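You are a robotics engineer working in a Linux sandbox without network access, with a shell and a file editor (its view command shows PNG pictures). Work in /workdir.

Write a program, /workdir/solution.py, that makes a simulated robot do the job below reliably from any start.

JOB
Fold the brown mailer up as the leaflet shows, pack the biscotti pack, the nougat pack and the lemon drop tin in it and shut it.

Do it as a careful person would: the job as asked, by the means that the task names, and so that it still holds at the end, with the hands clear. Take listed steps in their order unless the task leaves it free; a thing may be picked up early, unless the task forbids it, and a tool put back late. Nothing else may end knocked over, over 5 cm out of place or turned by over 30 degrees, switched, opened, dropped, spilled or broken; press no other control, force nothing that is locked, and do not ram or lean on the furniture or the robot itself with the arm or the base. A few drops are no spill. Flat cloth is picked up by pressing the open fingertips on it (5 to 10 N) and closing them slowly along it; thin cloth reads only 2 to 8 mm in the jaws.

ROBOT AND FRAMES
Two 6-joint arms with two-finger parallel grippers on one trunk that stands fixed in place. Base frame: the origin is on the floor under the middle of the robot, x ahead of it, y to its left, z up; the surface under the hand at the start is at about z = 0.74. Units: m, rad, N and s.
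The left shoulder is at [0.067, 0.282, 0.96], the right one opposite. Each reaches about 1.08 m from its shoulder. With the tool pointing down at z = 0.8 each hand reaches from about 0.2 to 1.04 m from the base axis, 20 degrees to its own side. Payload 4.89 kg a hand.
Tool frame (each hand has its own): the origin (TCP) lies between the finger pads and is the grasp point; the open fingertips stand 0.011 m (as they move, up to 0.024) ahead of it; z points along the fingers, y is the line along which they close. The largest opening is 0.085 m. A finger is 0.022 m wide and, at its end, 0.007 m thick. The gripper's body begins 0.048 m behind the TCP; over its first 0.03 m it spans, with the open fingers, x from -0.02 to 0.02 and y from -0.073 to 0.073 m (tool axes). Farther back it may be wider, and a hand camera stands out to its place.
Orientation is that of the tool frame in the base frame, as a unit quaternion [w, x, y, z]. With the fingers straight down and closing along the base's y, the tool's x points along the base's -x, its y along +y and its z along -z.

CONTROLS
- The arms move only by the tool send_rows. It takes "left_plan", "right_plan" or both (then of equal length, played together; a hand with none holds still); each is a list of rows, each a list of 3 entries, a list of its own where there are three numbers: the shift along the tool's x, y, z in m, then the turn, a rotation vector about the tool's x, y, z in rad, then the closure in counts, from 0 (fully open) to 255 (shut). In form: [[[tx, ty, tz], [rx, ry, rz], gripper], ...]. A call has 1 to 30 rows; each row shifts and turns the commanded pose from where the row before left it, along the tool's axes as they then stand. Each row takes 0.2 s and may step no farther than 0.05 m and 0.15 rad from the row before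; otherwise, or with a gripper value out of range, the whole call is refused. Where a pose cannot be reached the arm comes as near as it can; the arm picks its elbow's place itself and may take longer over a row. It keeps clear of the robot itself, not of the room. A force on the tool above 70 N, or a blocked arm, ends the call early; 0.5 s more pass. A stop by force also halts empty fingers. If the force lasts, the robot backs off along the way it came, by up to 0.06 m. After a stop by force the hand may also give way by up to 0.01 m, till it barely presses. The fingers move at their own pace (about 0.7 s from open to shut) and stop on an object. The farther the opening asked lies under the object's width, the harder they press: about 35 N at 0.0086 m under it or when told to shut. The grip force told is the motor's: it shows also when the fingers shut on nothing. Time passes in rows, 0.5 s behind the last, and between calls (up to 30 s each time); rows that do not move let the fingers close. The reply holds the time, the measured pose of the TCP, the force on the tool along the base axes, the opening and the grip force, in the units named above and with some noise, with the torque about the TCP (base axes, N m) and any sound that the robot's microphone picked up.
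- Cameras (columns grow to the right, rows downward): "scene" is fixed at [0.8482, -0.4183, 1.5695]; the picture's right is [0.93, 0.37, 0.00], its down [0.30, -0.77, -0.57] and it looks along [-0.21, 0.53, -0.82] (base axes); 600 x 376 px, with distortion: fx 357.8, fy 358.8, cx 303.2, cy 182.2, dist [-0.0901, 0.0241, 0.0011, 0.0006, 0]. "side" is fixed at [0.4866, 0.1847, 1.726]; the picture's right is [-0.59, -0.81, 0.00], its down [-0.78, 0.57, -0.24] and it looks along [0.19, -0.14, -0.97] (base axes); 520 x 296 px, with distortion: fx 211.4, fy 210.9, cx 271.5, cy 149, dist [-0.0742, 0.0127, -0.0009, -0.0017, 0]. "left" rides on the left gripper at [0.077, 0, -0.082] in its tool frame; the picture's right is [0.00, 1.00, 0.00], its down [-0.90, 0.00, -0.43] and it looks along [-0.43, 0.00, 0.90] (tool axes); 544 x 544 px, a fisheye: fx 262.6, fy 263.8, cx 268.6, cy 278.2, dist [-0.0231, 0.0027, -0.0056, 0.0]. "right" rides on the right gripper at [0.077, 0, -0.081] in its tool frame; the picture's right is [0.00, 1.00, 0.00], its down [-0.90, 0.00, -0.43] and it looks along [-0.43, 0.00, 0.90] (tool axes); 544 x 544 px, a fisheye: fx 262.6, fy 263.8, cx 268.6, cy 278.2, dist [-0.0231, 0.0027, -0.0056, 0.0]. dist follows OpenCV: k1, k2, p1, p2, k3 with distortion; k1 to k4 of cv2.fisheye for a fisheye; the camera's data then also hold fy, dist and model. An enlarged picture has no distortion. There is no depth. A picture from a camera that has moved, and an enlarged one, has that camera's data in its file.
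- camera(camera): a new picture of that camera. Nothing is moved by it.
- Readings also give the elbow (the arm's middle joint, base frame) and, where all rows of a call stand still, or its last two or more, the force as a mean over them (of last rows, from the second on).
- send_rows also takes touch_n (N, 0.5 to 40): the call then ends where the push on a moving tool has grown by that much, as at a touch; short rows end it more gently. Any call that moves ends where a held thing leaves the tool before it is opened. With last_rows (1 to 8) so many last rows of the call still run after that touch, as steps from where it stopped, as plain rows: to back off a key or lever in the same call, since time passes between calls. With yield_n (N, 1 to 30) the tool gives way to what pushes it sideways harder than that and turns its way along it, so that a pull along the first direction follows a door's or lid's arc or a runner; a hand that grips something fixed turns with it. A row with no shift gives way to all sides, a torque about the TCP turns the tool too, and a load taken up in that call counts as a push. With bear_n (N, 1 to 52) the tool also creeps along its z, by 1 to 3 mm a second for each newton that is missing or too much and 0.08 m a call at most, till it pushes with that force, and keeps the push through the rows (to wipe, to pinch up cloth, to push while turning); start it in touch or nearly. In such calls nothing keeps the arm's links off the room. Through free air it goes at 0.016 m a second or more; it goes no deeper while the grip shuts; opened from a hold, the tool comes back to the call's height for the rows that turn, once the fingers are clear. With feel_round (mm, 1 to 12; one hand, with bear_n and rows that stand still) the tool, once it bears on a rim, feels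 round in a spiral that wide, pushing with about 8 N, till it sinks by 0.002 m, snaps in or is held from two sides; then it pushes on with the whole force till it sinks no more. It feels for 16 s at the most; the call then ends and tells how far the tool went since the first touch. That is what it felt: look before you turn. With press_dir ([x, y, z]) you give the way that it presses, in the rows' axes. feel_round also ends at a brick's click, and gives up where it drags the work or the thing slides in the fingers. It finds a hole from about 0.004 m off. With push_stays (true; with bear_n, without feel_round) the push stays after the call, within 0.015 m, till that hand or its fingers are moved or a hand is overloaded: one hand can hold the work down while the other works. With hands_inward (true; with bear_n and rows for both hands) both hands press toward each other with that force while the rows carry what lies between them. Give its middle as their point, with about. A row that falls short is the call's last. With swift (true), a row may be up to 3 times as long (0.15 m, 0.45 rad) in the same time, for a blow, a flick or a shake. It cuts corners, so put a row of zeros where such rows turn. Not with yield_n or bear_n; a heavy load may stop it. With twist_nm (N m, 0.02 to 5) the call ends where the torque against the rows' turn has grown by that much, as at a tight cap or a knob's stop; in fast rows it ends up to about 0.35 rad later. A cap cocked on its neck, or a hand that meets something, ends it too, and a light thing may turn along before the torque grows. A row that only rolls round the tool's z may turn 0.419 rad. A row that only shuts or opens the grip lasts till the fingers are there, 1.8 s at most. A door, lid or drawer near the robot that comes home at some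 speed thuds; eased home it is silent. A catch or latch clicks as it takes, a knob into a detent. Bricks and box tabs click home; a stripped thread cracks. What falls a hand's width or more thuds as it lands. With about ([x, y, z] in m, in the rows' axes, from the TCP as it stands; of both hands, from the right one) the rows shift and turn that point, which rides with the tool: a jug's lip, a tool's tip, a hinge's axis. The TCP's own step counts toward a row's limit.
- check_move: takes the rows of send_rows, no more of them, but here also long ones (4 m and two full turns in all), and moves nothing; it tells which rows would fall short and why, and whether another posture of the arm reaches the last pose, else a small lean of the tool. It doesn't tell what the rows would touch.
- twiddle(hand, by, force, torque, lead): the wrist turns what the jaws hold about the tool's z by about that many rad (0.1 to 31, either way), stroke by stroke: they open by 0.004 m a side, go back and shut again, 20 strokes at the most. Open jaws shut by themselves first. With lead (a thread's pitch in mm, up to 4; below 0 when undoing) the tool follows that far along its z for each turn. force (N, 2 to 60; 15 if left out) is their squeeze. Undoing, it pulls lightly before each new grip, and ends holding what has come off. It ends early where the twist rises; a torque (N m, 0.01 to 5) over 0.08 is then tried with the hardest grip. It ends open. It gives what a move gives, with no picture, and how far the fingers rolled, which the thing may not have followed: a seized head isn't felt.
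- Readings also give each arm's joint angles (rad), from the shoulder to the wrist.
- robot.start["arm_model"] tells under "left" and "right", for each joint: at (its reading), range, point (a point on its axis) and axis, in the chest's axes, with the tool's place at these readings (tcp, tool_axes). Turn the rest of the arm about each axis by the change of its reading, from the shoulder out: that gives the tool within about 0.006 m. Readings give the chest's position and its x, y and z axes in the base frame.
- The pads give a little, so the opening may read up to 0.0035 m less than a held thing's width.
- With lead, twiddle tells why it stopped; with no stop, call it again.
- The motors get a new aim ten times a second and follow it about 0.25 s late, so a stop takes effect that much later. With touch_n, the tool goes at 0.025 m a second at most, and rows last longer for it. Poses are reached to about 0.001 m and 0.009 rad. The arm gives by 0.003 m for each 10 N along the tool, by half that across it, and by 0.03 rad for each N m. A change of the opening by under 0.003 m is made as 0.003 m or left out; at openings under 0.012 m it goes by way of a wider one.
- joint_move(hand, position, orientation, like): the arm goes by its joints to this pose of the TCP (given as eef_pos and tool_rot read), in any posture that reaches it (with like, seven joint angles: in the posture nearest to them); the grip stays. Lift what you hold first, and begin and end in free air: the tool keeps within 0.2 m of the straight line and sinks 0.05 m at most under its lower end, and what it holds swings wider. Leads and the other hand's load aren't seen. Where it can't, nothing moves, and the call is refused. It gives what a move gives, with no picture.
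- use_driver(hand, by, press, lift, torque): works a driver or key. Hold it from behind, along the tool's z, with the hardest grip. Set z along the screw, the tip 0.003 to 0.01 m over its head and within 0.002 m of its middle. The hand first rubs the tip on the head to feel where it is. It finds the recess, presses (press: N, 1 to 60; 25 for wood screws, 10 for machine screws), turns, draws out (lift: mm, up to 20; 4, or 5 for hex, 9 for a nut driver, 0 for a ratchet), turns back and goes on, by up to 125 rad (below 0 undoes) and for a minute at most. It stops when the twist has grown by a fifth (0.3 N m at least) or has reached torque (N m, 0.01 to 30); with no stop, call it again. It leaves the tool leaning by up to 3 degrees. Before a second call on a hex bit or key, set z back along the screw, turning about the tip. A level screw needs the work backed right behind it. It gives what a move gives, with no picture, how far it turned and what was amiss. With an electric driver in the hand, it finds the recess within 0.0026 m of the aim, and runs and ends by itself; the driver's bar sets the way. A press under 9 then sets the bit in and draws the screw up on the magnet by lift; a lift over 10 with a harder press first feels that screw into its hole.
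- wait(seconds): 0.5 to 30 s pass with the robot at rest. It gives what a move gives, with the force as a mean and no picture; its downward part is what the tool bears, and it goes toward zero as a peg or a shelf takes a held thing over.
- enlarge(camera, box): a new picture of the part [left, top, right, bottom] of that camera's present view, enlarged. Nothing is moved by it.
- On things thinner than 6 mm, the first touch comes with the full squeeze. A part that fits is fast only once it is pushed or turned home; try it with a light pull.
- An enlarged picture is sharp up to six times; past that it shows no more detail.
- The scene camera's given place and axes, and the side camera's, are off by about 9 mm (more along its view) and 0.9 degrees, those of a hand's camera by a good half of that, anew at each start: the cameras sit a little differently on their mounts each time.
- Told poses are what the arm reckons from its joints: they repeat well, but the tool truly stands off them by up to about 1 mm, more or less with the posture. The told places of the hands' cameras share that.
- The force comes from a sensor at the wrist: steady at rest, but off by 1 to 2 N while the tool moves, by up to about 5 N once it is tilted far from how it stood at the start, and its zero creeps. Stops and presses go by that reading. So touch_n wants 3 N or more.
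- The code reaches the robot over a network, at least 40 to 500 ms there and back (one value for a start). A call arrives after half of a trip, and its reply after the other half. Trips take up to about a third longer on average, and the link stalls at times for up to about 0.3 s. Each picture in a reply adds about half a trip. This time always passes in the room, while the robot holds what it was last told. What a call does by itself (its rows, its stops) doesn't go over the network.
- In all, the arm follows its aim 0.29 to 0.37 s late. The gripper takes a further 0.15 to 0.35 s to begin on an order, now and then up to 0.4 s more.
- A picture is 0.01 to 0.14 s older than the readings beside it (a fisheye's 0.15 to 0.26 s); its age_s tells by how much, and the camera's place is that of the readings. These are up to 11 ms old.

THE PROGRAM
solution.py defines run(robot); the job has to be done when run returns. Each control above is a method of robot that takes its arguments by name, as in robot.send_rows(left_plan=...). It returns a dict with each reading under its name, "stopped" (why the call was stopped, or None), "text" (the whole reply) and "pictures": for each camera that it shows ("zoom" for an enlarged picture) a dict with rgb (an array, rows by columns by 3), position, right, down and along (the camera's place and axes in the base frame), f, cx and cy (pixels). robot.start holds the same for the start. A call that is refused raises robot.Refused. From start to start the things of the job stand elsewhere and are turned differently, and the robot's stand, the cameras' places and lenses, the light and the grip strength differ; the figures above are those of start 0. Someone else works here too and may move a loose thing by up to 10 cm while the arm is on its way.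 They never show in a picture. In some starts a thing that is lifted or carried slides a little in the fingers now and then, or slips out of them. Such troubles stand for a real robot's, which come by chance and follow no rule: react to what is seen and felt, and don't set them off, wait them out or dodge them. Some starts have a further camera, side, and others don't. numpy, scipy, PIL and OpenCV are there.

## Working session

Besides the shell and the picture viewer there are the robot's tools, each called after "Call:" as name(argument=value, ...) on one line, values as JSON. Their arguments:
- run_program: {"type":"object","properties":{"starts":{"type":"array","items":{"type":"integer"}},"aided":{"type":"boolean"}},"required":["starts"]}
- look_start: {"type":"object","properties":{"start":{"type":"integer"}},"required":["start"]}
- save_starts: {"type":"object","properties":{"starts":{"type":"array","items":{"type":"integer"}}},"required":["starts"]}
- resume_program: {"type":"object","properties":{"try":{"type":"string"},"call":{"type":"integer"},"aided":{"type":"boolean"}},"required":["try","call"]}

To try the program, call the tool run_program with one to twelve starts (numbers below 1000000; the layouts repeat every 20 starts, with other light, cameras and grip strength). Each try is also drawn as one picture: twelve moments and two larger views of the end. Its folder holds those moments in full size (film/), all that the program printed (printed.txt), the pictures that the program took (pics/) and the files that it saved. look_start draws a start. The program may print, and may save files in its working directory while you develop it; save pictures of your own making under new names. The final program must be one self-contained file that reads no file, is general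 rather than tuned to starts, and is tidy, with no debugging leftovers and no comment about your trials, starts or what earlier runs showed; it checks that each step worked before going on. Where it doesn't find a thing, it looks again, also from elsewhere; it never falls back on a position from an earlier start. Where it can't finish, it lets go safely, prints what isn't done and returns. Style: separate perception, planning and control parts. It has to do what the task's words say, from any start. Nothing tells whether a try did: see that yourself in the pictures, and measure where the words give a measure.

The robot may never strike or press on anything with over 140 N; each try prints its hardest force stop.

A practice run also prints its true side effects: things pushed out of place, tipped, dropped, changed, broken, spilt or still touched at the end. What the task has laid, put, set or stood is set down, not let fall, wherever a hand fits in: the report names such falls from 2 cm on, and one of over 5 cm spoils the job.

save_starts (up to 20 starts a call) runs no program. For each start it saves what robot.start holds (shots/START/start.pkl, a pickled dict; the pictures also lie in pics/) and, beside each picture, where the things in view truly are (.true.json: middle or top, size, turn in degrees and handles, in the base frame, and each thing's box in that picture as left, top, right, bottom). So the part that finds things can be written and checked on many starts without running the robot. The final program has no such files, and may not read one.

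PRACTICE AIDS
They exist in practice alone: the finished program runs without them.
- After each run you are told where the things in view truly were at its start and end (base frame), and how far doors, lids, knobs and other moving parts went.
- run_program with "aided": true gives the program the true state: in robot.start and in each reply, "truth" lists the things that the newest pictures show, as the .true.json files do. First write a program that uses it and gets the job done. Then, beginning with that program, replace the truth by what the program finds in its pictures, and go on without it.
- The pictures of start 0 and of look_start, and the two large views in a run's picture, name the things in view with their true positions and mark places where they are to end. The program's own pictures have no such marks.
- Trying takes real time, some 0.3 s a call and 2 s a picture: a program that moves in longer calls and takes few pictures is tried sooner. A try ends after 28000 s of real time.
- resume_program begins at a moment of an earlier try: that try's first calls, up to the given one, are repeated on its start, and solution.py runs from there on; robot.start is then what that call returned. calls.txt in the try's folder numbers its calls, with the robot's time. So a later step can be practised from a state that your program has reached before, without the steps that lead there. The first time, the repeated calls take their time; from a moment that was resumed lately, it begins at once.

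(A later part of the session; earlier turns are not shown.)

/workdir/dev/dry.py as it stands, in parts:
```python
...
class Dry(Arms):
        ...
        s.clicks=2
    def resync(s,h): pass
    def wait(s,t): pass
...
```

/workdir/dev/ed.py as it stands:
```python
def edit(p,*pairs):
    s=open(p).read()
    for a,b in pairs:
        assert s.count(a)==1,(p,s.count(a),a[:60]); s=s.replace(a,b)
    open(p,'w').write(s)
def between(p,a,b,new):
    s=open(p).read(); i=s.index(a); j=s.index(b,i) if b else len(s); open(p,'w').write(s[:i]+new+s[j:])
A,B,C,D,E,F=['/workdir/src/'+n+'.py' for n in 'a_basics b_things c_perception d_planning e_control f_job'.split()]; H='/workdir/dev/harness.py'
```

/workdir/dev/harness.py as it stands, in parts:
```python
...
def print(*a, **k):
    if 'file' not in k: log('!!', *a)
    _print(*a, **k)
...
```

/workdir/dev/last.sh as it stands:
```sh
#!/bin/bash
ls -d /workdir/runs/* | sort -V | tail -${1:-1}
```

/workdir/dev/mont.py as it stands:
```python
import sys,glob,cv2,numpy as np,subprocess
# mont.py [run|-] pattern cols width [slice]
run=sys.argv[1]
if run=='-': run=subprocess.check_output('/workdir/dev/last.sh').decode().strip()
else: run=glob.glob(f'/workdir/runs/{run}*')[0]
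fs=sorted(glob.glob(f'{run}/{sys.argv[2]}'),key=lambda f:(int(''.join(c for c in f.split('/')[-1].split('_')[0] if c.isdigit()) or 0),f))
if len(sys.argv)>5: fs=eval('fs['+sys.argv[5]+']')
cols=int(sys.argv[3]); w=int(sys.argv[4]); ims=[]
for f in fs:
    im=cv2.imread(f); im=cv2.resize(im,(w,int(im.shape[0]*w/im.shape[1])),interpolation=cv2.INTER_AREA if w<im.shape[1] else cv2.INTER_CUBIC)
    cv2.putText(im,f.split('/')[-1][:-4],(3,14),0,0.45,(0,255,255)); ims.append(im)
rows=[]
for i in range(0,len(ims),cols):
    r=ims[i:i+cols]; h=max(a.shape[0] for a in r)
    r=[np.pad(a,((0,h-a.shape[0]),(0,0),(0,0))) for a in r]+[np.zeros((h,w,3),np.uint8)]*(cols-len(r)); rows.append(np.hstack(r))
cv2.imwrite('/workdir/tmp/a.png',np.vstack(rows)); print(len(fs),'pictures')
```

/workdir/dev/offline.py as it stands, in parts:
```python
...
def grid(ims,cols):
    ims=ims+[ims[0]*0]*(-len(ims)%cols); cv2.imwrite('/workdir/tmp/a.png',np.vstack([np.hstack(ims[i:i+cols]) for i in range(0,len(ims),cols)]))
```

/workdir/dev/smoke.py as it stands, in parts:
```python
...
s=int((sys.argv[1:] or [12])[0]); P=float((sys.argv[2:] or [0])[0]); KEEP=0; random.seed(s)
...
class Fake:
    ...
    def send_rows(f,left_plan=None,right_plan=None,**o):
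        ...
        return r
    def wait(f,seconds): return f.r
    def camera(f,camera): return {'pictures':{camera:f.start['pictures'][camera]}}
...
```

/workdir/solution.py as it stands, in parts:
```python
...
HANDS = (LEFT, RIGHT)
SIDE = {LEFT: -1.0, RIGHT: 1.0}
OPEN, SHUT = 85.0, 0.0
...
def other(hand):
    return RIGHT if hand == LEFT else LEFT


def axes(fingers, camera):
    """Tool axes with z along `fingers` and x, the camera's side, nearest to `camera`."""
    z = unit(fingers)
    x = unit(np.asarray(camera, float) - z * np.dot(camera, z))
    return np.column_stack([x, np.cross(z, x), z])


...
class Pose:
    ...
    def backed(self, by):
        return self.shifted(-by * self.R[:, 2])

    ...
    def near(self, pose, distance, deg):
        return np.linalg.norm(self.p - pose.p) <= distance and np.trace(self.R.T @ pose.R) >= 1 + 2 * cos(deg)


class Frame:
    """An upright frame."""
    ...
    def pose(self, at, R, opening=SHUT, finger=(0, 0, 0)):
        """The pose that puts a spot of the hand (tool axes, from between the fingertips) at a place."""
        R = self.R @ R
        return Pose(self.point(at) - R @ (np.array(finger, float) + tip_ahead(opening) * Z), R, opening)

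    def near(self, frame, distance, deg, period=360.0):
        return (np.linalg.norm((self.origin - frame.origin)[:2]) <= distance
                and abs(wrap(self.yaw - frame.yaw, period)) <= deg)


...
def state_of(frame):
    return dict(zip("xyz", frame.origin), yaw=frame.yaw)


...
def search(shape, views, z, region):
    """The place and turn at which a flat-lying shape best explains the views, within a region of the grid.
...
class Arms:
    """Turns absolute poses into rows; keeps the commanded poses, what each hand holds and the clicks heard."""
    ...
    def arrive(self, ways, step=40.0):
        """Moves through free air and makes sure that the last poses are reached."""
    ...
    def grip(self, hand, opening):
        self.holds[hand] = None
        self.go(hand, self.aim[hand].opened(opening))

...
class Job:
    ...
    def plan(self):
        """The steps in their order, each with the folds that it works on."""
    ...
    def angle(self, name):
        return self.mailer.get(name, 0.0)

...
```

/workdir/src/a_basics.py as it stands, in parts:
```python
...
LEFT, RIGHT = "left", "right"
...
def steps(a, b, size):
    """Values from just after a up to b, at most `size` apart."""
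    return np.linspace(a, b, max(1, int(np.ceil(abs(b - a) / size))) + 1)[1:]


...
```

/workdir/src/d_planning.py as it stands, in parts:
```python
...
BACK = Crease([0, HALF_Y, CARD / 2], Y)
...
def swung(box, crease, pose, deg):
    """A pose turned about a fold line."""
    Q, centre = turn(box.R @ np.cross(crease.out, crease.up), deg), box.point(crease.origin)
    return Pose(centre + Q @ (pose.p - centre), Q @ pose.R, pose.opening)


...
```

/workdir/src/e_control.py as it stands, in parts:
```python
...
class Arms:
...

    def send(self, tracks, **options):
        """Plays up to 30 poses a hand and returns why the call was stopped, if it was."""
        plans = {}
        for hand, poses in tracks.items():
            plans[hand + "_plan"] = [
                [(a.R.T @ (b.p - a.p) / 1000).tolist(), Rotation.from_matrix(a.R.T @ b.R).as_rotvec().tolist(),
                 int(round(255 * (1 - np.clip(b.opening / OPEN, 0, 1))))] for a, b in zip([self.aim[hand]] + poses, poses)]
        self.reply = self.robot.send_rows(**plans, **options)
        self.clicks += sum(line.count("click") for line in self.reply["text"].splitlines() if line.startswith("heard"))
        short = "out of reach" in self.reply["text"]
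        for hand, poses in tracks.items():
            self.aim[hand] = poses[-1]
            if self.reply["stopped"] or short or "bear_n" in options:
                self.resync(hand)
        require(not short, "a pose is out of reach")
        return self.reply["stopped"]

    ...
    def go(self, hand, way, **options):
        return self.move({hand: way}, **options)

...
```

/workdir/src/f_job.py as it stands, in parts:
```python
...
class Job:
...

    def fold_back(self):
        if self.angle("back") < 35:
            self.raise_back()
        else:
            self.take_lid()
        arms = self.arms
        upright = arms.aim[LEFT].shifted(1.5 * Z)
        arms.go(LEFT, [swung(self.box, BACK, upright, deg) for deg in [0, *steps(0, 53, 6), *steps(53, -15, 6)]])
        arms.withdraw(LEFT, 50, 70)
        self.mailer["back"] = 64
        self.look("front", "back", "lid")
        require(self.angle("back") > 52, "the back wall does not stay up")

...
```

```bash
cd /workdir && cat src/c_perception.py
```

```text
# ======================================================================================================
# Perception
# ======================================================================================================

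CELL = 4.0
GRID_LOW, GRID_SIZE = np.array([120.0, -900.0]), (280, 450)


def grid_points(z):
    cells = np.stack(np.indices(GRID_SIZE), axis=-1) * CELL + GRID_LOW
    return np.dstack([cells, np.full(GRID_SIZE, z)])


def sample(image, pixels, order=1):
    return map_coordinates(image, [pixels[..., 1], pixels[..., 0]], order=order, output=float)


def table_tone(warm, leafy, light, usual):
    """The table's colour in a picture: near the one usual for that camera, else that of the bluest large area."""
    def tone(pixels):
        return [np.median(feature[pixels]) for feature in (warm, leafy, light)]

    lit = (light > 4.7) & (np.abs(leafy - 0.01) < 0.06)
    usual = usual or tone(lit & (warm < np.percentile(warm[lit], 8) + 0.12))
    top = lit & (np.abs(warm - usual[0]) < 0.13) & (np.abs(leafy - usual[1]) < 0.04)
    return tone(top) if top.sum() > 3000 else usual


class View:
    """One picture, its camera model and the colour classes of its pixels, judged against the table's tone.

    `mount` is the camera's correction: a shift and a turn in its own axes, shared by all of its pictures.
    """

    def __init__(self, picture, mount, usual_tone=None):
        self.lens, self.mount = picture, mount
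        self.position = np.array(picture["position"]) * 1000
        self.axes = np.column_stack([picture[k] for k in ("right", "down", "along")])
        red, green, blue = cv2.split(cv2.GaussianBlur(picture["rgb"].astype(np.float32), (0, 0), 0.8) + 4)
        warm, leafy, light = np.log(red / blue), np.log(green / np.sqrt(red * blue)), np.log(red + green + blue)
        self.tone = base = table_tone(warm, leafy, light, usual_tone)
        warm, leafy, light = warm - base[0], leafy - base[1], light - base[2]
        self.table = (warm > -0.3) & (warm < 0.19) & (np.abs(leafy) < 0.045) & (light > -1.0)
        card = (warm > 0.58) & (warm < 1.5) & (leafy > -0.04) & (leafy < 0.22)
        self.colours = {"brown": card & (light > -1.5),
                        "red": (warm > 0.5) & (leafy < -0.08),
                        "blue": (warm < 0.05) & (leafy < -0.06),
                        "cream": (warm > np.where(light > 0.35, 0.2, 0.42)) & (leafy > -0.04) & (light > -1.5),
                        "gold": (warm > 0.7) & (leafy > 0.18) & (light > -1.3)}
        self.backdrop = self.table | self.colours["red"] | self.colours["blue"]
        self.inside = card & (light > -2.8)
        self.contrasts = dict.fromkeys(self.colours, red - np.exp(base[0]) * blue)
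        self.contrasts["blue"] = np.exp(base[1] + base[0] / 2) * blue - green

    def project(self, points):
        """Pixels of base-frame points; what the camera cannot see comes to lie far outside the picture."""
        lens = self.lens
        tilt = Rotation.from_rotvec(np.radians(self.mount[3:])).as_matrix()
        x, y, z = np.moveaxis(((points - self.position) @ self.axes - self.mount[:3]) @ tilt, -1, 0)
        r = np.hypot(x, y) + 1e-9
        angle = np.minimum(np.arctan2(r, z), 1.3)
        if lens.get("model") == "fisheye":
            k = lens["dist"]
            stretch = angle * np.polyval([k[3], k[2], k[1], k[0], 1], angle ** 2) / r
            u, v = x * stretch, y * stretch
        else:
            u, v = x * np.tan(angle) / r, y * np.tan(angle) / r
            k1, k2, p1, p2, k3 = lens.get("dist") if lens.get("dist") is not None else np.zeros(5)
            r2 = u * u + v * v
            gain = np.polyval([k3, k2, k1, 1], np.minimum(r2, 2.0))
            u, v = u * gain + 2 * p1 * u * v + p2 * (r2 + 2 * u * u), v * gain + p1 * (r2 + 2 * v * v) + 2 * p2 * u * v
        return np.stack([lens["f"] * u + lens["cx"], (lens.get("fy") or lens["f"]) * v + lens["cy"]], axis=-1)

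    def scale(self, points):
        """Pixels per millimetre at these points."""
        return self.lens["f"] / np.linalg.norm(points - self.position, axis=-1)

    def cover(self, shape, state):
        """The pixels that a shape would cover."""
        mask = np.zeros(self.table.shape, np.uint8)
        for k, (R, shift) in enumerate(zip(*shape.placing(state))):
            flat = np.vstack([np.pad(shape.outlines[k], ((0, 0), (0, 1))), shape.rim[shape.owner == k][::4]])
            pixels = self.project(np.vstack([flat, flat + shape.thickness * Z]) @ R.T + shift)
            cv2.fillConvexPoly(mask, cv2.convexHull(np.round(pixels * 8).astype(np.int32)), 1, shift=3)
        return mask

    def edges(self, shape, state, reach):
        """Pairs points of a shape's silhouette with the nearest edges between its colour and the ground's."""
        along = np.cross(Z, shape.normal)
        low, high, ahead, out = (self.project(shape.place(state, shape.rim + d, shape.owner)) for d in
                                 (0, shape.thickness * Z, along, shape.normal))
        normal = unit((ahead - low)[:, ::-1] * [1, -1] + 1e-9)
        normal *= np.where(np.sum((out - low) * normal, axis=1) < 0, -1, 1)[:, None]
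        upper = np.sum((high - low) * normal, axis=1) > 0
        points = shape.rim + np.outer(upper, shape.thickness * Z)
        pixels = np.where(upper[:, None], high, low)
        scale = self.scale(shape.place(state, points, shape.owner))
        keep = (sample(self.cover(shape, state), pixels + 2.5 * normal, 0) == 0) & \
               (np.linalg.norm(ahead - low, axis=1) > 0.3 * scale)
        points, owners, pixels, normal, scale = (a[keep] for a in (points, shape.owner, pixels, normal, scale))
        span = np.clip(reach * scale, 2, 60)
        offsets = np.arange(-np.ceil(span.max(initial=2)) - 3, np.ceil(span.max(initial=2)) + 3.1, 0.5)
        line = pixels[:, None] + offsets[:, None] * normal[:, None]
        level = sample(self.contrasts[shape.colour], line)
        body = self.colours[shape.colour]
        ground = (self.backdrop if shape is MAILER else self.backdrop | self.inside) & ~body
        fall = np.roll(level, 2, axis=1) - np.roll(level, -2, axis=1)
        before, after = np.roll(fall, 1, axis=1), np.roll(fall, -1, axis=1)
        found = (fall > 4) & (fall >= before) & (fall > after) & (np.abs(offsets) <= span[:, None]) & \
                (np.roll(sample(body, line, 0), 4, axis=1) > 0) & \
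                (np.roll(sample(ground, line, 0), -6, axis=1) > 0)
        rows = np.flatnonzero(found.any(axis=1))
        best = np.argmin(np.where(found, np.abs(offsets), np.inf), axis=1)[rows]
        a, b, c = before[rows, best], fall[rows, best], after[rows, best]
        seen = pixels[rows] + (offsets[best] + 0.25 * (a - c) / (a - 2 * b + c))[:, None] * normal[rows]
        return points[rows], owners[rows], seen, normal[rows], scale[rows]

    def shares(self, shape, state):
        """The areas (mm2) of its own colour and of bare table inside a shape's silhouette."""
        mask = self.cover(shape, state) > 0
        area = self.scale(frame_of(state).origin) ** -2
        return area * np.array([np.count_nonzero(mask & self.colours[shape.colour]), np.count_nonzero(mask & self.table)])


def shares(shape, state, views):
    return sum(view.shares(shape, state) for view in views)


def agreement(shape, state, views):
    own, bare = shares(shape, state, views)
    return own - bare


def climb(shape, state, views, sizes, rounds=3):
    """Shifts the named values of a state by ever smaller steps for as long as it covers the thing better."""
    best = agreement(shape, state, views)
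    for level in range(rounds):
        improved = True
        while improved:
            improved = False
            for (name, size), sign in itertools.product(sizes.items(), (1, -1)):
                guess = {**state, name: state.get(name, 0.0) + sign * size / 2 ** level}
                score = agreement(shape, guess, views)
                if score > best + 2:
                    state, best, improved = guess, score, True
    return state


def fit(shape, state, views, spread, reaches=(12, 8, 5, 3, 3), mounts=()):
    """Fits a shape's silhouette to the pictures.

    `spread` names the free values with their uncertainty; `mounts` are camera corrections that are adjusted
    along, in place. Returns the state, the uncertainty left in each free value and the share of edges that fit.
    """
    names = list(spread)
    sigma = np.array([*spread.values(), *[6, 6, 6, 0.6, 0.6, 0.6] * len(mounts)], float)
    prior = np.array([state.get(name, 0.0) for name in names] + [0.0] * 6 * len(mounts))
    values = np.concatenate([prior[:len(names)], *mounts])

    def adopt(values):
        for k, mount in enumerate(mounts):
            mount[:] = values[len(names) + 6 * k:][:6]
        return {**state, **dict(zip(names, values))}

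    def misses(values):
        now = adopt(values)
        return np.concatenate([np.sum((view.project(shape.place(now, points, owners)) - seen) * normal, axis=1) / scale
                               for view, (points, owners, seen, normal, scale) in zip(views, pairs)])

    for reach in reaches:
        pairs = [view.edges(shape, adopt(values), reach) for view in views]
        noise = np.concatenate([0.6 + 0.6 / pair[4] for pair in pairs])
        miss = misses(values)
        slope = np.column_stack([(misses(values + 0.01 * d) - miss) / 0.01 for d in np.eye(len(values))])
        change = np.zeros(len(values))
        for _ in range(6):
            weight = noise ** -2 / (1 + ((miss + slope @ change) / (0.3 * reach * noise)) ** 2)
            information = slope.T @ (slope * weight[:, None]) + np.diag(sigma ** -2)
            change = np.linalg.solve(information, (prior - values) / sigma ** 2 - slope.T @ (weight * miss))
        values = values + change
    doubt = np.sqrt(np.diag(np.linalg.inv(information)))
    return adopt(values), dict(zip(names, doubt)), np.count_nonzero(np.abs(miss + slope @ change) < noise) / max(len(miss), 20)


def from_above(views, z, mask_of):
    """How many of the views show a colour class at each cell of the table's grid, taken at height z."""
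    points = grid_points(z)
    return sum(sample(mask_of(view), view.project(points), 0) for view in views).astype(np.float32)


def table_top(views, z):
    """The cells seen as bare table, and the whole top around them."""
    bare = cv2.morphologyEx(np.uint8(from_above(views, z, lambda v: v.table) > 0), cv2.MORPH_OPEN, np.ones((5, 5)))
    count, labels, stats, _ = cv2.connectedComponentsWithStats(bare)
    require(count > 1, "the table is not in sight")
    areas = stats[1:, cv2.CC_STAT_AREA]
    bare = np.isin(labels, 1 + np.flatnonzero(areas > 0.25 * areas.max()))
    top = np.zeros(GRID_SIZE, np.uint8)
    cv2.fillConvexPoly(top, cv2.convexHull(cv2.findNonZero(np.uint8(bare))), 1)
    return bare, top > 0


def footprint(shape, state, size=GRID_SIZE, low=GRID_LOW):
    mask = np.zeros(size, np.uint8)
    frame = frame_of(state)
    for outline in shape.outlines:
        cells = (frame.point(np.pad(outline, ((0, 0), (0, 1))))[:, :2] - low) / CELL
        cv2.fillConvexPoly(mask, np.round(cells[:, ::-1] * 8).astype(np.int32), 1, shift=3)
    return mask


def grown(mask, by):
    return cv2.distanceTransform(np.uint8(mask == 0), cv2.DIST_L2, 5) * CELL <= by


def search(shape, views, z, region):
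    """The place and turn at which a flat-lying shape best explains the views, within a region of the grid.

    The tin is much the colour of the card, so the lemon on its label has to be there as well.
    """
    own, bare, gold = (from_above(views, z + shape.thickness, mask_of) for mask_of in
                       (lambda v: v.colours[shape.colour], lambda v: v.table, lambda v: v.colours["gold"]))
    evidence, gold = (np.float32(count / np.maximum(own + bare, 1) * region) for count in (own - bare, gold))
    bonus = cv2.blur(gold, (3, 3)) - cv2.blur(gold, (7, 7)) - 0.45 if shape is TIN else 0
    half = int(np.linalg.norm(shape.rim, axis=1).max() / CELL) + 6
    best = (-np.inf, None)
    for yaw in range(0, shape.period, 4):
        inside = footprint(shape, dict(x=0, y=0, z=0, yaw=yaw), (2 * half + 1,) * 2, -half * CELL)
        around = grown(inside, 14) & ~grown(inside, 5)
        score = bonus + cv2.filter2D(evidence, -1, np.float32(inside / inside.sum() - 0.4 * around / around.sum()),
                                     borderType=cv2.BORDER_CONSTANT)
        cell = np.unravel_index(np.argmax(score), GRID_SIZE)
        if score[cell] > best[0]:
            best = score[cell], dict(zip("xy", GRID_LOW + CELL * np.array(cell)), z=z, yaw=float(yaw))
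    return best


def find(shape, views, z, region):
    """The state of a flat-lying shape, or None if it is not in sight."""
    score, state = search(shape, views, z, region)
    if score < 0.7:
        return None
    if shape is TIN:
        return confirm(shape, state, views)
    return fit(shape, state, views, dict(x=15, y=15, yaw=8), (16, 10, 6, 4, 3))[0]


def confirm(shape, state, views, **spread):
    """The refined state of a good that is about where it was thought to be, else None."""
    for model in (TIN, TIN_RIM) if shape is TIN else (shape,):
        found, doubt, quality = fit(model, state, views, dict(x=10, y=10, yaw=8, **spread), (12, 8, 5, 3))
        own, bare = shares(shape, found, views)
        if quality > 0.55 and bare < 0.25 * own and max(doubt["x"], doubt["y"]) < 1.2:
            return found
    return None


def support(shape, state, views):
    """The length (mm) of the pictures' edges that lie on a shape's silhouette, less a toll for bare table inside it."""
    length = -0.03 * shares(shape, state, views)[1]
    for view in views:
        points, owners, seen, normal, scale = view.edges(shape, state, 3)
        miss = np.sum((view.project(shape.place(state, points, owners)) - seen) * normal, axis=1)
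        seen, scale = (a[np.abs(miss) < 0.6 + 1.5 * scale] for a in (seen, scale))
        crowd = np.maximum(0, 1 - np.linalg.norm(seen[:, None] - seen, axis=2) / (5 * scale)).sum(axis=0)
        length += np.sum(5 / crowd)
    return length


def follow(shape, state, views, angles):
    """The new place of a shape and the named angles; what was known of them yields only to a clearly better fit."""
    def better(known, guesses, spread):
        bar = agreement(shape, known, views) + 150
        fits = [fit(shape, guess, views, spread)[0] for guess in guesses]
        rivals = [found for found in fits if agreement(shape, found, views) > bar]
        return max([known] + rivals, key=lambda found: support(shape, found, views) + 40 * (found is known))

    free = dict(x=6, y=6, yaw=2, **dict.fromkeys(angles, 10))
    best, _, quality = fit(shape, state, views, free)
    own, bare = shares(shape, best, views)
    if quality < 0.6 or bare > 0.05 * own:
        rough = [climb(shape, {**state, "yaw": state["yaw"] + deg}, views, dict(x=24, y=24, yaw=8)) for deg in (0, -30, 30)]
        best = better(best, rough, free)
    for name in angles:
        degrees = [deg for deg in best[name] + np.arange(-96, 97, 12) if -10 - 25 * (name == "lid") < deg < 98]
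        best = better({**best, name: state.get(name, 0.0)}, [{**best, name: deg} for deg in degrees], {name: 6})
    fine = fit(shape, best, views, {**free, **dict.fromkeys((*angles, "back", "lid"), 2.5)}, (4, 3, 3))[0]
    return {**best, **{name: fine[name] for name in free}}


def distance_to(mask):
    """A function that tells how far base-frame points are from a mask's cells."""
    field = cv2.distanceTransform(np.uint8(mask == 0), cv2.DIST_L2, 5) * CELL
    return lambda points: sample(field, (np.atleast_2d(points)[:, 1::-1] - GRID_LOW[::-1]) / CELL)


class Table:
    """The top's extent, its bare parts and the furniture that stands on it."""

    def __init__(self, views, z, mailer, goods=None):
        self.bare, self.top = table_top(views, z)
        known = np.any([footprint(*thing) for thing in {MAILER: mailer, **(goods or {})}.items()], axis=0)
        other_things = np.uint8(self.top & ~self.bare & ~grown(known, 10))
        core = cv2.morphologyEx(other_things, cv2.MORPH_OPEN, np.ones((20, 20)))
        self.fixed = grown(core, 30) & (cv2.morphologyEx(other_things, cv2.MORPH_OPEN, np.ones((4, 4))) > 0)
        self.to_fixed, self.to_edge = distance_to(self.fixed), distance_to(~self.top)


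class Eyes:
    """Takes pictures and keeps the cameras' corrections."""

    def __init__(self, robot):
        self.robot = robot
        pictures = robot.start["pictures"]
        self.mounts = {camera: np.zeros(6) for camera in pictures}
        self.first = {camera: View(picture, self.mounts[camera]) for camera, picture in pictures.items()}
        self.fixed = [camera for camera in pictures if camera not in HANDS]

    def view(self, camera, picture):
        return View(picture, self.mounts[camera], self.first[camera].tone)

    def plain(self, cameras=HANDS):
        return [self.view(camera, self.robot.camera(camera=camera)["pictures"][camera]) for camera in cameras]

    def calibrate(self, blank, views, cameras):
        """Corrects the cameras' mounts by the flat blank's outline; returns the blank's state."""
        mounts = [self.mounts[camera] for camera in cameras]
        before = np.array(mounts)
        blank, _, quality = fit(MAILER, blank, views, dict(x=10, y=10, yaw=10), (25, 18, 12, 8, 5, 3, 3), mounts)
        if quality < 0.7:
            for mount, values in zip(mounts, before):
                mount[:] = values
            raise Trouble("the pictures of the blank do not agree")
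        return blank

    def enlarged(self, point, radius):
        """Views of the fixed cameras around a point."""
        views = []
        for camera in self.fixed:
            whole = self.first[camera]
            size = np.array(whole.table.shape[::-1])
            half = np.minimum(radius * whole.scale(point) * size / size[1], size / 2)
            middle = np.clip(whole.project(point), half, size - half)
            box = [int(v) for v in (*(middle - half), *(middle + half))]
            views.append(self.view(camera, self.robot.enlarge(camera=camera, box=box)["pictures"]["zoom"]))
        return views
```

```bash
cd /workdir && cat > dev/reach_probe.py <<'E'

import sys
class Dry(Arms):
    def __init__(s, robot): s.aim = {}; super().__init__(robot); s.rec = []
    def send(s, tracks, **o):
        fr = sys._getframe(1)
        while type(fr.f_locals.get('self')).__name__ != 'DJob': fr = fr.f_back
        for h, ps in tracks.items():
            for k, p in enumerate(ps): s.rec.append((f'{s.k}:{fr.f_code.co_name}', h, p))
            s.aim[h] = ps[-1]
        s.clicks = 2
    def resync(s, h): pass
    def wait(s, t): pass
    def check_holds(s): pass
    def pinch(s, h, t, *a): s.grip(h, 0); s.holds[h] = t
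    def clasp(s, h, t, w): s.grip(h, w); s.holds[h] = t
    def feel(s, h, d): return 740
    def force(s, h): return 10 * Z
    def opening(s, h): return max(9, s.aim[h].opening) if h in s.aim else 85
    def reaches(s, *a): return True
class DJob(Job):
    def look(s, *a, **k):
        if 50 < s.angle('back') < 70: s.mailer['back'] = 58
Eyes = lambda r: None
def run(robot):
    arms = Arms(robot)
    home = dict(arms.aim)
    recs = {}
    for x, y, yaw, last in PLACES:
        j = DJob(robot); j.arms = Dry(robot); j.workplace = Frame([x, y, 740], yaw - 90); j.mailer = state_of(j.workplace)
        for k, (what, step, _) in enumerate(j.plan()):
            if k < 2 or 'pack' in what or k > last: continue
            j.arms.k = k
            with suppress(Trouble): step()
        recs[x, y, yaw] = j.arms.rec
    for hand in HANDS:
        far = Frame([450, -SIDE[other(hand)] * 700, 1150], 0).pose(0 * Z, axes(-Z, -X), OPEN)
        mine = Frame([520, -SIDE[hand] * 200, 1000], 0).pose(0 * Z, axes(-Z, -X), OPEN)
        arms.arrive({other(hand): far, hand: mine})
        for place, rec in recs.items():
            seq = [(n, p) for n, h, p in rec if h == hand]
            keep = [seq[0]]
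            for i in range(1, len(seq) - 1):
                a, b, c = (seq[i + d][1] for d in (-1, 0, 1))
                wa, wb, wc = (q.backed(200).p for q in (a, b, c))
                corner = (wb - wa) @ (wc - wb) <= 0.8 * np.linalg.norm(wb - wa) * np.linalg.norm(wc - wb)
                if not keep[-1][1].near(b, *((4, 1.5) if corner else (80, 20))): keep.append(seq[i])
            bad, i = {}, 0
            while i < len(keep):
                part = keep[i:i + 28]; i += 28
                poses = [p for _, p in part]
                rows = [[(p.R.T @ (q.p - p.p) / 1000).tolist(), Rotation.from_matrix(p.R.T @ q.R).as_rotvec().tolist(), int(255 * (1 - min(q.opening, 85) / 85))] for p, q in zip([arms.aim[hand]] + poses, poses)]
                try: t = robot.check_move(**{hand + '_plan': rows})['text']
                except robot.Refused as e: t = ''; bad['refused'] = str(e)[:60]
                if 'short' in t:
                    m = re.search(r'short: rows? ([^(]*)\(row (\d+): ([^;]*); short by ([\d.]+) m and ([\d.]+)', t)
                    bad[part[int(m[2]) - 1][0] + f'@{i}'] = f'{m[1]}{m[3][-16:]} {m[4]} {m[5]}'
            print(hand[0], place, len(keep), bad)
E
cat src/*.py dev/reach_probe.py > solution.py && echo "PLACES=[(510,80,0,15),(500,90,0,15),(505,85,4,15),(505,85,-4,15),(490,100,0,15),(485,0,0,15),(470,10,3,15),(470,-10,-3,15),(585,10,3,15),(585,-10,-3,15),(600,0,0,15),(680,0,0,2)]" >> solution.py && python3 - <<'E'
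import pickle
src=open('/workdir/dev/smoke.py').read()
src=src[:src.index('_V,_c=')]+"Fake.check_move=lambda f,**k:{'text':'every row is in reach'}\nrun(Fake())"
exec(src)
E
```

```text
l (510, 80, 0) 171 {}
l (500, 90, 0) 171 {}
l (505, 85, 4) 170 {}
l (505, 85, -4) 171 {}
l (490, 100, 0) 171 {}
l (485, 0, 0) 172 {}
l (470, 10, 3) 170 {}
l (470, -10, -3) 172 {}
l (585, 10, 3) 170 {}
l (585, -10, -3) 172 {}
l (600, 0, 0) 171 {}
l (680, 0, 0) 14 {}
r (510, 80, 0) 162 {}
r (500, 90, 0) 162 {}
r (505, 85, 4) 162 {}
r (505, 85, -4) 158 {}
r (490, 100, 0) 162 {}
r (485, 0, 0) 162 {}
r (470, 10, 3) 162 {}
r (470, -10, -3) 158 {}
r (585, 10, 3) 162 {}
r (585, -10, -3) 158 {}
r (600, 0, 0) 162 {}
r (680, 0, 0) 22 {}
```

Call:
run_program(starts=[1003], aided=true)

```text
start 1003: the program crashed; ended at 5 s after 1 calls; force stops 0; side effects: none; picture: runs/069_start1003/film.png
truly, at the start (base frame, m): brown mailer middle [0.543, 0.061, 0.741], turned -61.0 degrees; biscotti pack middle [0.453, 0.393, 0.751], turned -165.0 degrees; brown mailer inside top [0.546, 0.063, 0.743], turned -61.0 degrees; nougat pack middle [0.59, 0.364, 0.749], turned -154.0 degrees; lemon drop tin middle [0.591, -0.251, 0.75], turned 14.0 degrees; brown mailer right front ear middle [0.528, -0.083, 0.741], turned to -0.0 degrees (shut 90.0, open 0.0); brown mailer right wall top middle [0.62, -0.079, 0.741], turned to 0.0 degrees (shut 90.0, open 0.0); brown mailer right outer wall middle [0.604, -0.051, 0.741], turned to -0.0 degrees (shut 90.0, open 0.0); brown mailer right inner wall middle [0.635, -0.107, 0.741], turned to 0.0 degrees (shut 90.0, open 0.0); brown mailer front wall middle [0.47, 0.021, 0.741], turned to 0.0 degrees (shut 90.0, open 0.0); brown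 mailer right back ear middle [0.671, -0.004, 0.741], turned to 0.0 degrees (shut 90.0, open 0.0); brown mailer back wall middle [0.616, 0.101, 0.741], turned to -0.0 degrees (shut 90.0, open 0.0); brown mailer right lid wing middle [0.74, 0.045, 0.741], turned to 0.0 degrees (shut 90.0, open 0.0); brown mailer left inner wall middle [0.451, 0.229, 0.741], turned to 0.0 degrees (shut 90.0, open 0.0); brown mailer left wall top middle [0.466, 0.201, 0.741], turned to 0.0 degrees (shut 90.0, open 0.0); brown mailer left back ear middle [0.557, 0.204, 0.741], turned to 0.0 degrees (shut 90.0, open 0.0)
truly, at the end (base frame, m): brown mailer middle [0.543, 0.061, 0.741], turned -61.0 degrees; biscotti pack middle [0.453, 0.393, 0.751], turned -165.0 degrees; brown mailer inside top [0.546, 0.063, 0.743], turned -61.0 degrees; nougat pack middle [0.59, 0.364, 0.749], turned -154.0 degrees; lemon drop tin middle [0.591, -0.251, 0.75], turned 14.0 degrees; brown mailer left back ear middle [0.557, 0.204, 0.741], turned to 0.0 degrees (shut 90.0, open 0.0); brown mailer left outer wall middle [0.481, 0.172, 0.741], turned to -0.0 degrees (shut 90.0, open 0.0); brown mailer left wall top middle [0.466, 0.201, 0.741], turned to 0.0 degrees (shut 90.0, open 0.0); brown mailer left inner wall middle [0.451, 0.229, 0.741], turned to 0.0 degrees (shut 90.0, open 0.0); brown mailer left lid wing middle [0.635, 0.235, 0.741], turned to 0.0 degrees (shut 90.0, open 0.0); brown mailer left front ear middle [0.414, 0.125, 0.741], turned to -0.0 degrees (shut 90.0, open 0.0); brown mailer back wall middle [0.616, 0.101, 0.741], turned to -0.0 degrees (shut 90.0, open 0.0); brown mailer lid middle [0.687, 0.14, 0.741], turned to -0.0 degrees (shut 90.0, open 0.0); brown mailer front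 wall middle [0.47, 0.021, 0.741], turned to 0.0 degrees (shut 90.0, open 0.0); brown mailer tuck flap middle [0.755, 0.177, 0.741], turned to -0.0 degrees (shut 90.0, open 0.0); brown mailer right back ear middle [0.671, -0.004, 0.741], turned to 0.0 degrees (shut 90.0, open 0.0)
truly, parts that move: brown mailer right front ear turns from 90 (shut) to 0 (open) degrees: -0 at the start, -0 to -0 on the way, -0 at the end; brown mailer right wall top turns from 90 (shut) to 0 (open) degrees: 0 at the start, 0 to 0 on the way, 0 at the end; brown mailer right outer wall turns from 90 (shut) to 0 (open) degrees: -0 at the start, -0 to -0 on the way, -0 at the end; brown mailer right inner wall turns from 90 (shut) to 0 (open) degrees: 0 at the start, 0 to 0 on the way, 0 at the end; brown mailer front wall turns from 90 (shut) to 0 (open) degrees: 0 at the start, 0 to 0 on the way, 0 at the end; brown mailer right back ear turns from 90 (shut) to 0 (open) degrees: 0 at the start, 0 to 0 on the way, 0 at the end; brown mailer back wall turns from 90 (shut) to 0 (open) degrees: -0 at the start, -0 to -0 on the way, -0 at the end; brown mailer right lid wing turns from 90 (shut) to 0 (open) degrees: 0 at the start, 0 to 0 on the way, 0 at the end
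Traceback (most recent call last):
  File "solution.py", line 1779, in run
    arms.arrive({other(hand): far, hand: mine})
    ~~~~~~~~~~~^^^^^^^^^^^^^^^^^^^^^^^^^^^^^^^^
  File "solution.py", line 993, in arrive
    self.move({hand: way + way[-1:] for hand, way in ways.items()}, step)
    ~~~~~~~~~^^^^^^^^^^^^^^^^^^^^^^^^^^^^^^^^^^^^^^^^^^^^^^^^^^^^^^^^^^^^
  File "solution.py", line 967, in move
    require("left the tool" in stop, "a hand ran into something")
    ~~~~~~~^^^^^^^^^^^^^^^^^^^^^^^^^^^^^^^^^^^^^^^^^^^^^^^^^^^^^^
  File "solution.py", line 33, in require
    raise Trouble(what)
<run_path>.Trouble: a hand ran into something
```

```bash
cd /workdir && cat runs/069_start1003/calls.txt; ls runs/069_start1003/film; python3 dev/mont.py 069_start1003 'film/*.png' 3 420 '-3:'
```

```text
1 4.6 s send_rows
00_0s.png
01_0s.png
02_0s.png
03_0s.png
04_0s.png
05_0s.png
06_5s.png
07_5s.png
08_5s.png
09_5s.png
10_5s.png
11_5s.png
3 pictures
```

View /workdir/runs/069_start1003/film.png

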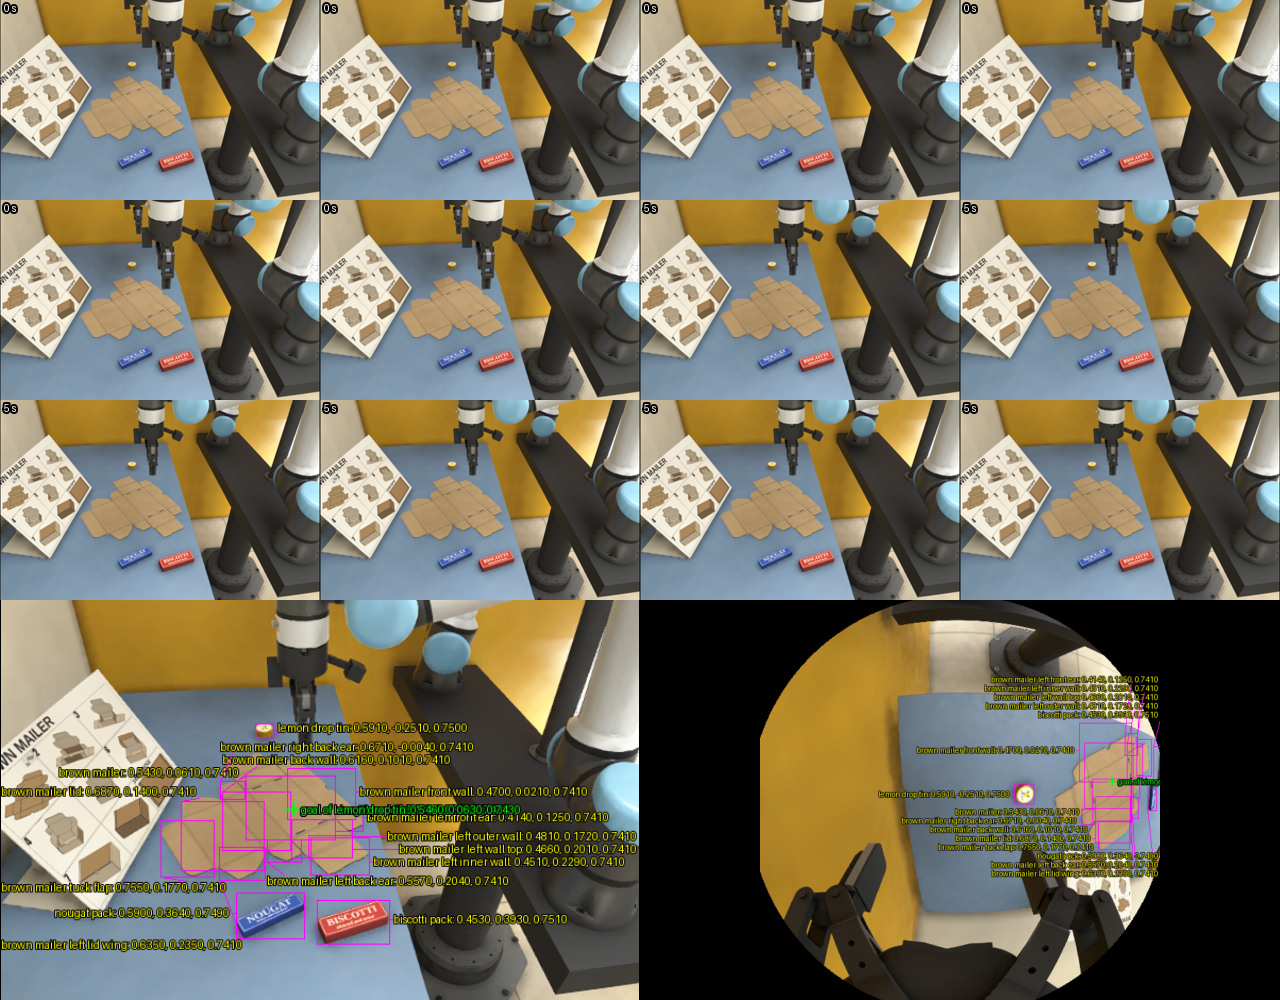

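```bash
cd /workdir && sed -i 's/far = Frame(\[450, -SIDE\[other(hand)\] \* 700, 1150\]/far = Frame([560, -SIDE[other(hand)] * 400, 1060]/' dev/reach_probe.py solution.py && grep -n "far = Frame" solution.py; cat runs/067_start1003/pics/000_scene.json | head -20; ls runs/067_start1003/pics | head
```

```text
1777:        far = Frame([560, -SIDE[other(hand)] * 400, 1060], 0).pose(0 * Z, axes(-Z, -X), OPEN)
{"position": [0.5726, 0.8813, 1.4081], "right": [-0.9931, 0.1171, 0.0], "down": [0.0712, 0.6043, -0.7935], "along": [-0.0929, -0.7881, -0.6085], "f": 446.8, "cx": 303.2, "cy": 182.2, "fy": 448.1, "dist": [-0.0901, 0.0241, 0.0011, 0.0006, 0], "model": "radial", "age_s": 0.073}000_left.json
000_left.png
000_right.json
000_right.png
000_scene.json
000_scene.png
000_side.json
000_side.png
001_left.json
001_left.png
```

Call:
run_program(starts=[1003], aided=true)

```text
start 1003: the program ran to its end; ended at 18 s after 147 calls; force stops 0; side effects: none; picture: runs/070_start1003/film.png
truly, at the start (base frame, m): brown mailer middle [0.543, 0.061, 0.741], turned -61.0 degrees; biscotti pack middle [0.453, 0.393, 0.751], turned -165.0 degrees; brown mailer inside top [0.546, 0.063, 0.743], turned -61.0 degrees; nougat pack middle [0.59, 0.364, 0.749], turned -154.0 degrees; lemon drop tin middle [0.591, -0.251, 0.75], turned 14.0 degrees; brown mailer right front ear middle [0.528, -0.083, 0.741], turned to -0.0 degrees (shut 90.0, open 0.0); brown mailer right wall top middle [0.62, -0.079, 0.741], turned to 0.0 degrees (shut 90.0, open 0.0); brown mailer right outer wall middle [0.604, -0.051, 0.741], turned to -0.0 degrees (shut 90.0, open 0.0); brown mailer right inner wall middle [0.635, -0.107, 0.741], turned to 0.0 degrees (shut 90.0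, open 0.0); brown mailer front wall middle [0.47, 0.021, 0.741], turned to 0.0 degrees (shut 90.0, open 0.0); brown mailer right back ear middle [0.671, -0.004, 0.741], turned to 0.0 degrees (shut 90.0, open 0.0); brown mailer back wall middle [0.616, 0.101, 0.741], turned to -0.0 degrees (shut 90.0, open 0.0); brown mailer right lid wing middle [0.74, 0.045, 0.741], turned to 0.0 degrees (shut 90.0, open 0.0); brown mailer left inner wall middle [0.451, 0.229, 0.741], turned to 0.0 degrees (shut 90.0, open 0.0); brown mailer left wall top middle [0.466, 0.201, 0.741], turned to 0.0 degrees (shut 90.0, open 0.0); brown mailer left back ear middle [0.557, 0.204, 0.741], turned to 0.0 degrees (shut 90.0, open 0.0)
truly, at the end (base frame, m): brown mailer middle [0.543, 0.061, 0.741], turned -61.0 degrees; biscotti pack middle [0.453, 0.393, 0.751], turned -165.0 degrees; brown mailer inside top [0.546, 0.063, 0.743], turned -61.0 degrees; nougat pack middle [0.59, 0.364, 0.749], turned -154.0 degrees; lemon drop tin middle [0.591, -0.251, 0.75], turned 14.0 degrees; brown mailer right front ear middle [0.528, -0.083, 0.741], turned to -0.0 degrees (shut 90.0, open 0.0); brown mailer right inner wall middle [0.635, -0.107, 0.741], turned to 0.0 degrees (shut 90.0, open 0.0); brown mailer right wall top middle [0.62, -0.079, 0.741], turned to 0.0 degrees (shut 90.0, open 0.0); brown mailer right outer wall middle [0.604, -0.051, 0.741], turned to -0.0 degrees (shut 90.0, open 0.0); brown mailer front wall middle [0.47, 0.021, 0.741], turned to 0.0 degrees (shut 90.0, open 0.0); brown mailer right back ear middle [0.671, -0.004, 0.741], turned to 0.0 degrees (shut 90.0, open 0.0); brown mailer left lid wing middle [0.635, 0.235, 0.741], turned to 0.0 degrees (shut 90.0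, open 0.0); brown mailer left back ear middle [0.557, 0.204, 0.741], turned to 0.0 degrees (shut 90.0, open 0.0); brown mailer left inner wall middle [0.451, 0.229, 0.741], turned to 0.0 degrees (shut 90.0, open 0.0); brown mailer left wall top middle [0.466, 0.201, 0.741], turned to 0.0 degrees (shut 90.0, open 0.0); brown mailer left outer wall middle [0.481, 0.172, 0.741], turned to -0.0 degrees (shut 90.0, open 0.0)
truly, parts that move: brown mailer right front ear turns from 90 (shut) to 0 (open) degrees: -0 at the start, -0 to -0 on the way, -0 at the end; brown mailer right wall top turns from 90 (shut) to 0 (open) degrees: 0 at the start, 0 to 0 on the way, 0 at the end; brown mailer right outer wall turns from 90 (shut) to 0 (open) degrees: -0 at the start, -0 to -0 on the way, -0 at the end; brown mailer right inner wall turns from 90 (shut) to 0 (open) degrees: 0 at the start, 0 to 0 on the way, 0 at the end; brown mailer front wall turns from 90 (shut) to 0 (open) degrees: 0 at the start, 0 to 0 on the way, 0 at the end; brown mailer right back ear turns from 90 (shut) to 0 (open) degrees: 0 at the start, 0 to 0 on the way, 0 at the end; brown mailer back wall turns from 90 (shut) to 0 (open) degrees: -0 at the start, -0 to -0 on the way, -0 at the end; brown mailer right lid wing turns from 90 (shut) to 0 (open) degrees: 0 at the start, 0 to 0 on the way, 0 at the end
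l (510, 80, 0) 170 {'3:fold_back@28': "26 the robot's body 0.006 0.035"}
l (500, 90, 0) 170 {'3:fold_back@28': "26 the robot's body 0.013 0.087"}
l (505, 85, 4) 169 {'3:fold_back@28': "25 the robot's body 0.014 0.087"}
l (505, 85, -4) 170 {'3:fold_back@28': "26 the robot's body 0.005 0.035"}
l (490, 100, 0) 170 {'3:fold_back@28': "25, 26 the robot's body 0.004 0.017"}
l (485, 0, 0) 171 {}
l (470, 10, 3) 170 {}
l (470, -10, -3) 171 {}
l (585, 10, 3) 170 {}
l (585, -10, -3) 171 {}
l (600, 0, 0) 171 {}
l (680, 0, 0) 13 {}
r (510, 80, 0) 162 {}
r (500, 90, 0) 162 {}
r (505, 85, 4) 162 {}
r (505, 85, -4) 158 {}
r (490, 100, 0) 162 {}
r (485, 0, 0) 162 {}
r (470, 10, 3) 162 {}
r (470, -10, -3) 158 {}
r (585, 10, 3) 162 {}
r (585, -10, -3) 158 {}
r (600, 0, 0) 162 {}
r (680, 0, 0) 22 {}
```

```bash
cd /workdir && cp -r src bak/src_067 && python3 - <<'E'
exec(open('/workdir/dev/ed.py').read())
edit(E,('''    def send(self, tracks, **options):
        """Plays up to 30 poses a hand and returns why the call was stopped, if it was."""
        plans = {}
        for hand, poses in tracks.items():
            plans[hand + "_plan"] = [
                [(a.R.T @ (b.p - a.p) / 1000).tolist(), Rotation.from_matrix(a.R.T @ b.R).as_rotvec().tolist(),
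                 int(round(255 * (1 - np.clip(b.opening / OPEN, 0, 1))))] for a, b in zip([self.aim[hand]] + poses, poses)]
        self.reply = self.robot.send_rows(**plans, **options)
''','''    def plans(self, tracks):
        def row(a, b):
            return [(a.R.T @ (b.p - a.p) / 1000).tolist(), Rotation.from_matrix(a.R.T @ b.R).as_rotvec().tolist(),
                    int(round(255 * (1 - np.clip(b.opening / OPEN, 0, 1))))]

        return {hand + "_plan": list(map(row, [self.aim[hand]] + poses, poses)) for hand, poses in tracks.items()}

    def reaches(self, hand, poses):
        return "fall short" not in self.robot.check_move(**self.plans({hand: poses}))["text"]

    def send(self, tracks, **options):
        """Plays up to 30 poses a hand and returns why the call was stopped, if it was."""
        self.reply = self.robot.send_rows(**self.plans(tracks), **options)
'''))
edit(F,('''    def fold_back(self):
        if self.angle("back") < 35:
''','''    def fold_back(self):
        """Bends the back wall past square; where the robot's body cuts the swing short, it is held the longer."""
        def swing(*angles):
            return [swung(self.box, BACK, upright, deg) for deg in angles]

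        if self.angle("back") < 35:
'''),('''        arms.go(LEFT, [swung(self.box, BACK, upright, deg) for deg in [0, *steps(0, 53, 6), *steps(53, -15, 6)]])
''','''        most = next((deg for deg in range(53, 41, -2) if arms.reaches(LEFT, swing(*steps(0, deg + 2, 6)))), 41)
        arms.go(LEFT, swing(0, *steps(0, most, 6), *[most] * (53 - most), *steps(most, -15, 6)))
'''))
s=open('/workdir/dev/smoke.py').read()
if 'check_move' not in s: open('/workdir/dev/smoke.py','w').write(s.replace("    def wait(f,","    def check_move(f,**k): return {'text':'every row is in reach'}\n    def wait(f,"))
s=open('/workdir/dev/dry.py').read()
if 'reaches' not in s: open('/workdir/dev/dry.py','w').write(s.replace("    def resync(s,h)","    def reaches(s,*a): return True\n    def resync(s,h)"))
E
grep -h -B3 "== 4 " runs/06[56]*/log.txt | grep LOOK | sed 's/.*\] //' | cut -c1-32 | tr '\n' ';'
python3 - <<'E'
import cv2,glob,numpy as np
ims=[]
for r in sorted(glob.glob('/workdir/runs/067_*')):
    if '1003' in r: continue
    for f in (sorted(glob.glob(r+'/pics/*_zoom.png'))[-1], sorted(glob.glob(r+'/pics/*_right.png'))[-1]):
        im=cv2.imread(f); h,w=im.shape[:2]
        if 'zoom' in f: im=im[h//6:h*5//6,w//2-h//3:w//2+h//3]
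        im=cv2.resize(im,(300,300),interpolation=cv2.INTER_AREA); cv2.putText(im,r[-4:],(4,18),0,.6,(0,255,255),2); ims.append(im)
cv2.imwrite('/workdir/tmp/a.png',np.vstack([np.hstack(ims[i:i+6]) for i in range(0,len(ims),6)]))
E
```

```text
f=83/83 b=63/62 lid=-0/1 bare0.0;f=84/83 b=63/62 lid=-0/1 bare0.0;f=83/82 b=63/62 lid=-0/1 bare0.0;f=82/82 b=63/62 lid=-0/1 bare0.0;f=84/82 b=63/63 lid=1/1 bare0.00;f=84/83 b=63/63 lid=1/1 bare0.00;f=82/82 b=64/63 lid=-1/1 bare0.0;f=82/82 b=63/62 lid=-1/0 bare0.0;f=82/83 b=64/63 lid=-1/1 bare0.0;f=83/83 b=63/62 lid=-1/1 bare0.0;f=83/82 b=62/62 lid=1/1 bare0.00;f=83/82 b=62/62 lid=1/0 bare0.00;f=84/83 b=62/62 lid=1/1 bare0.01;f=83/83 b=63/62 lid=-1/0 bare0.0;f=84/82 b=64/62 lid=-1/1 bare0.0;f=83/83 b=63/63 lid=0/1 bare0.01;f=84/83 b=62/62 lid=1/1 bare0.00;f=82/83 b=63/62 lid=1/1 bare0.02;
```

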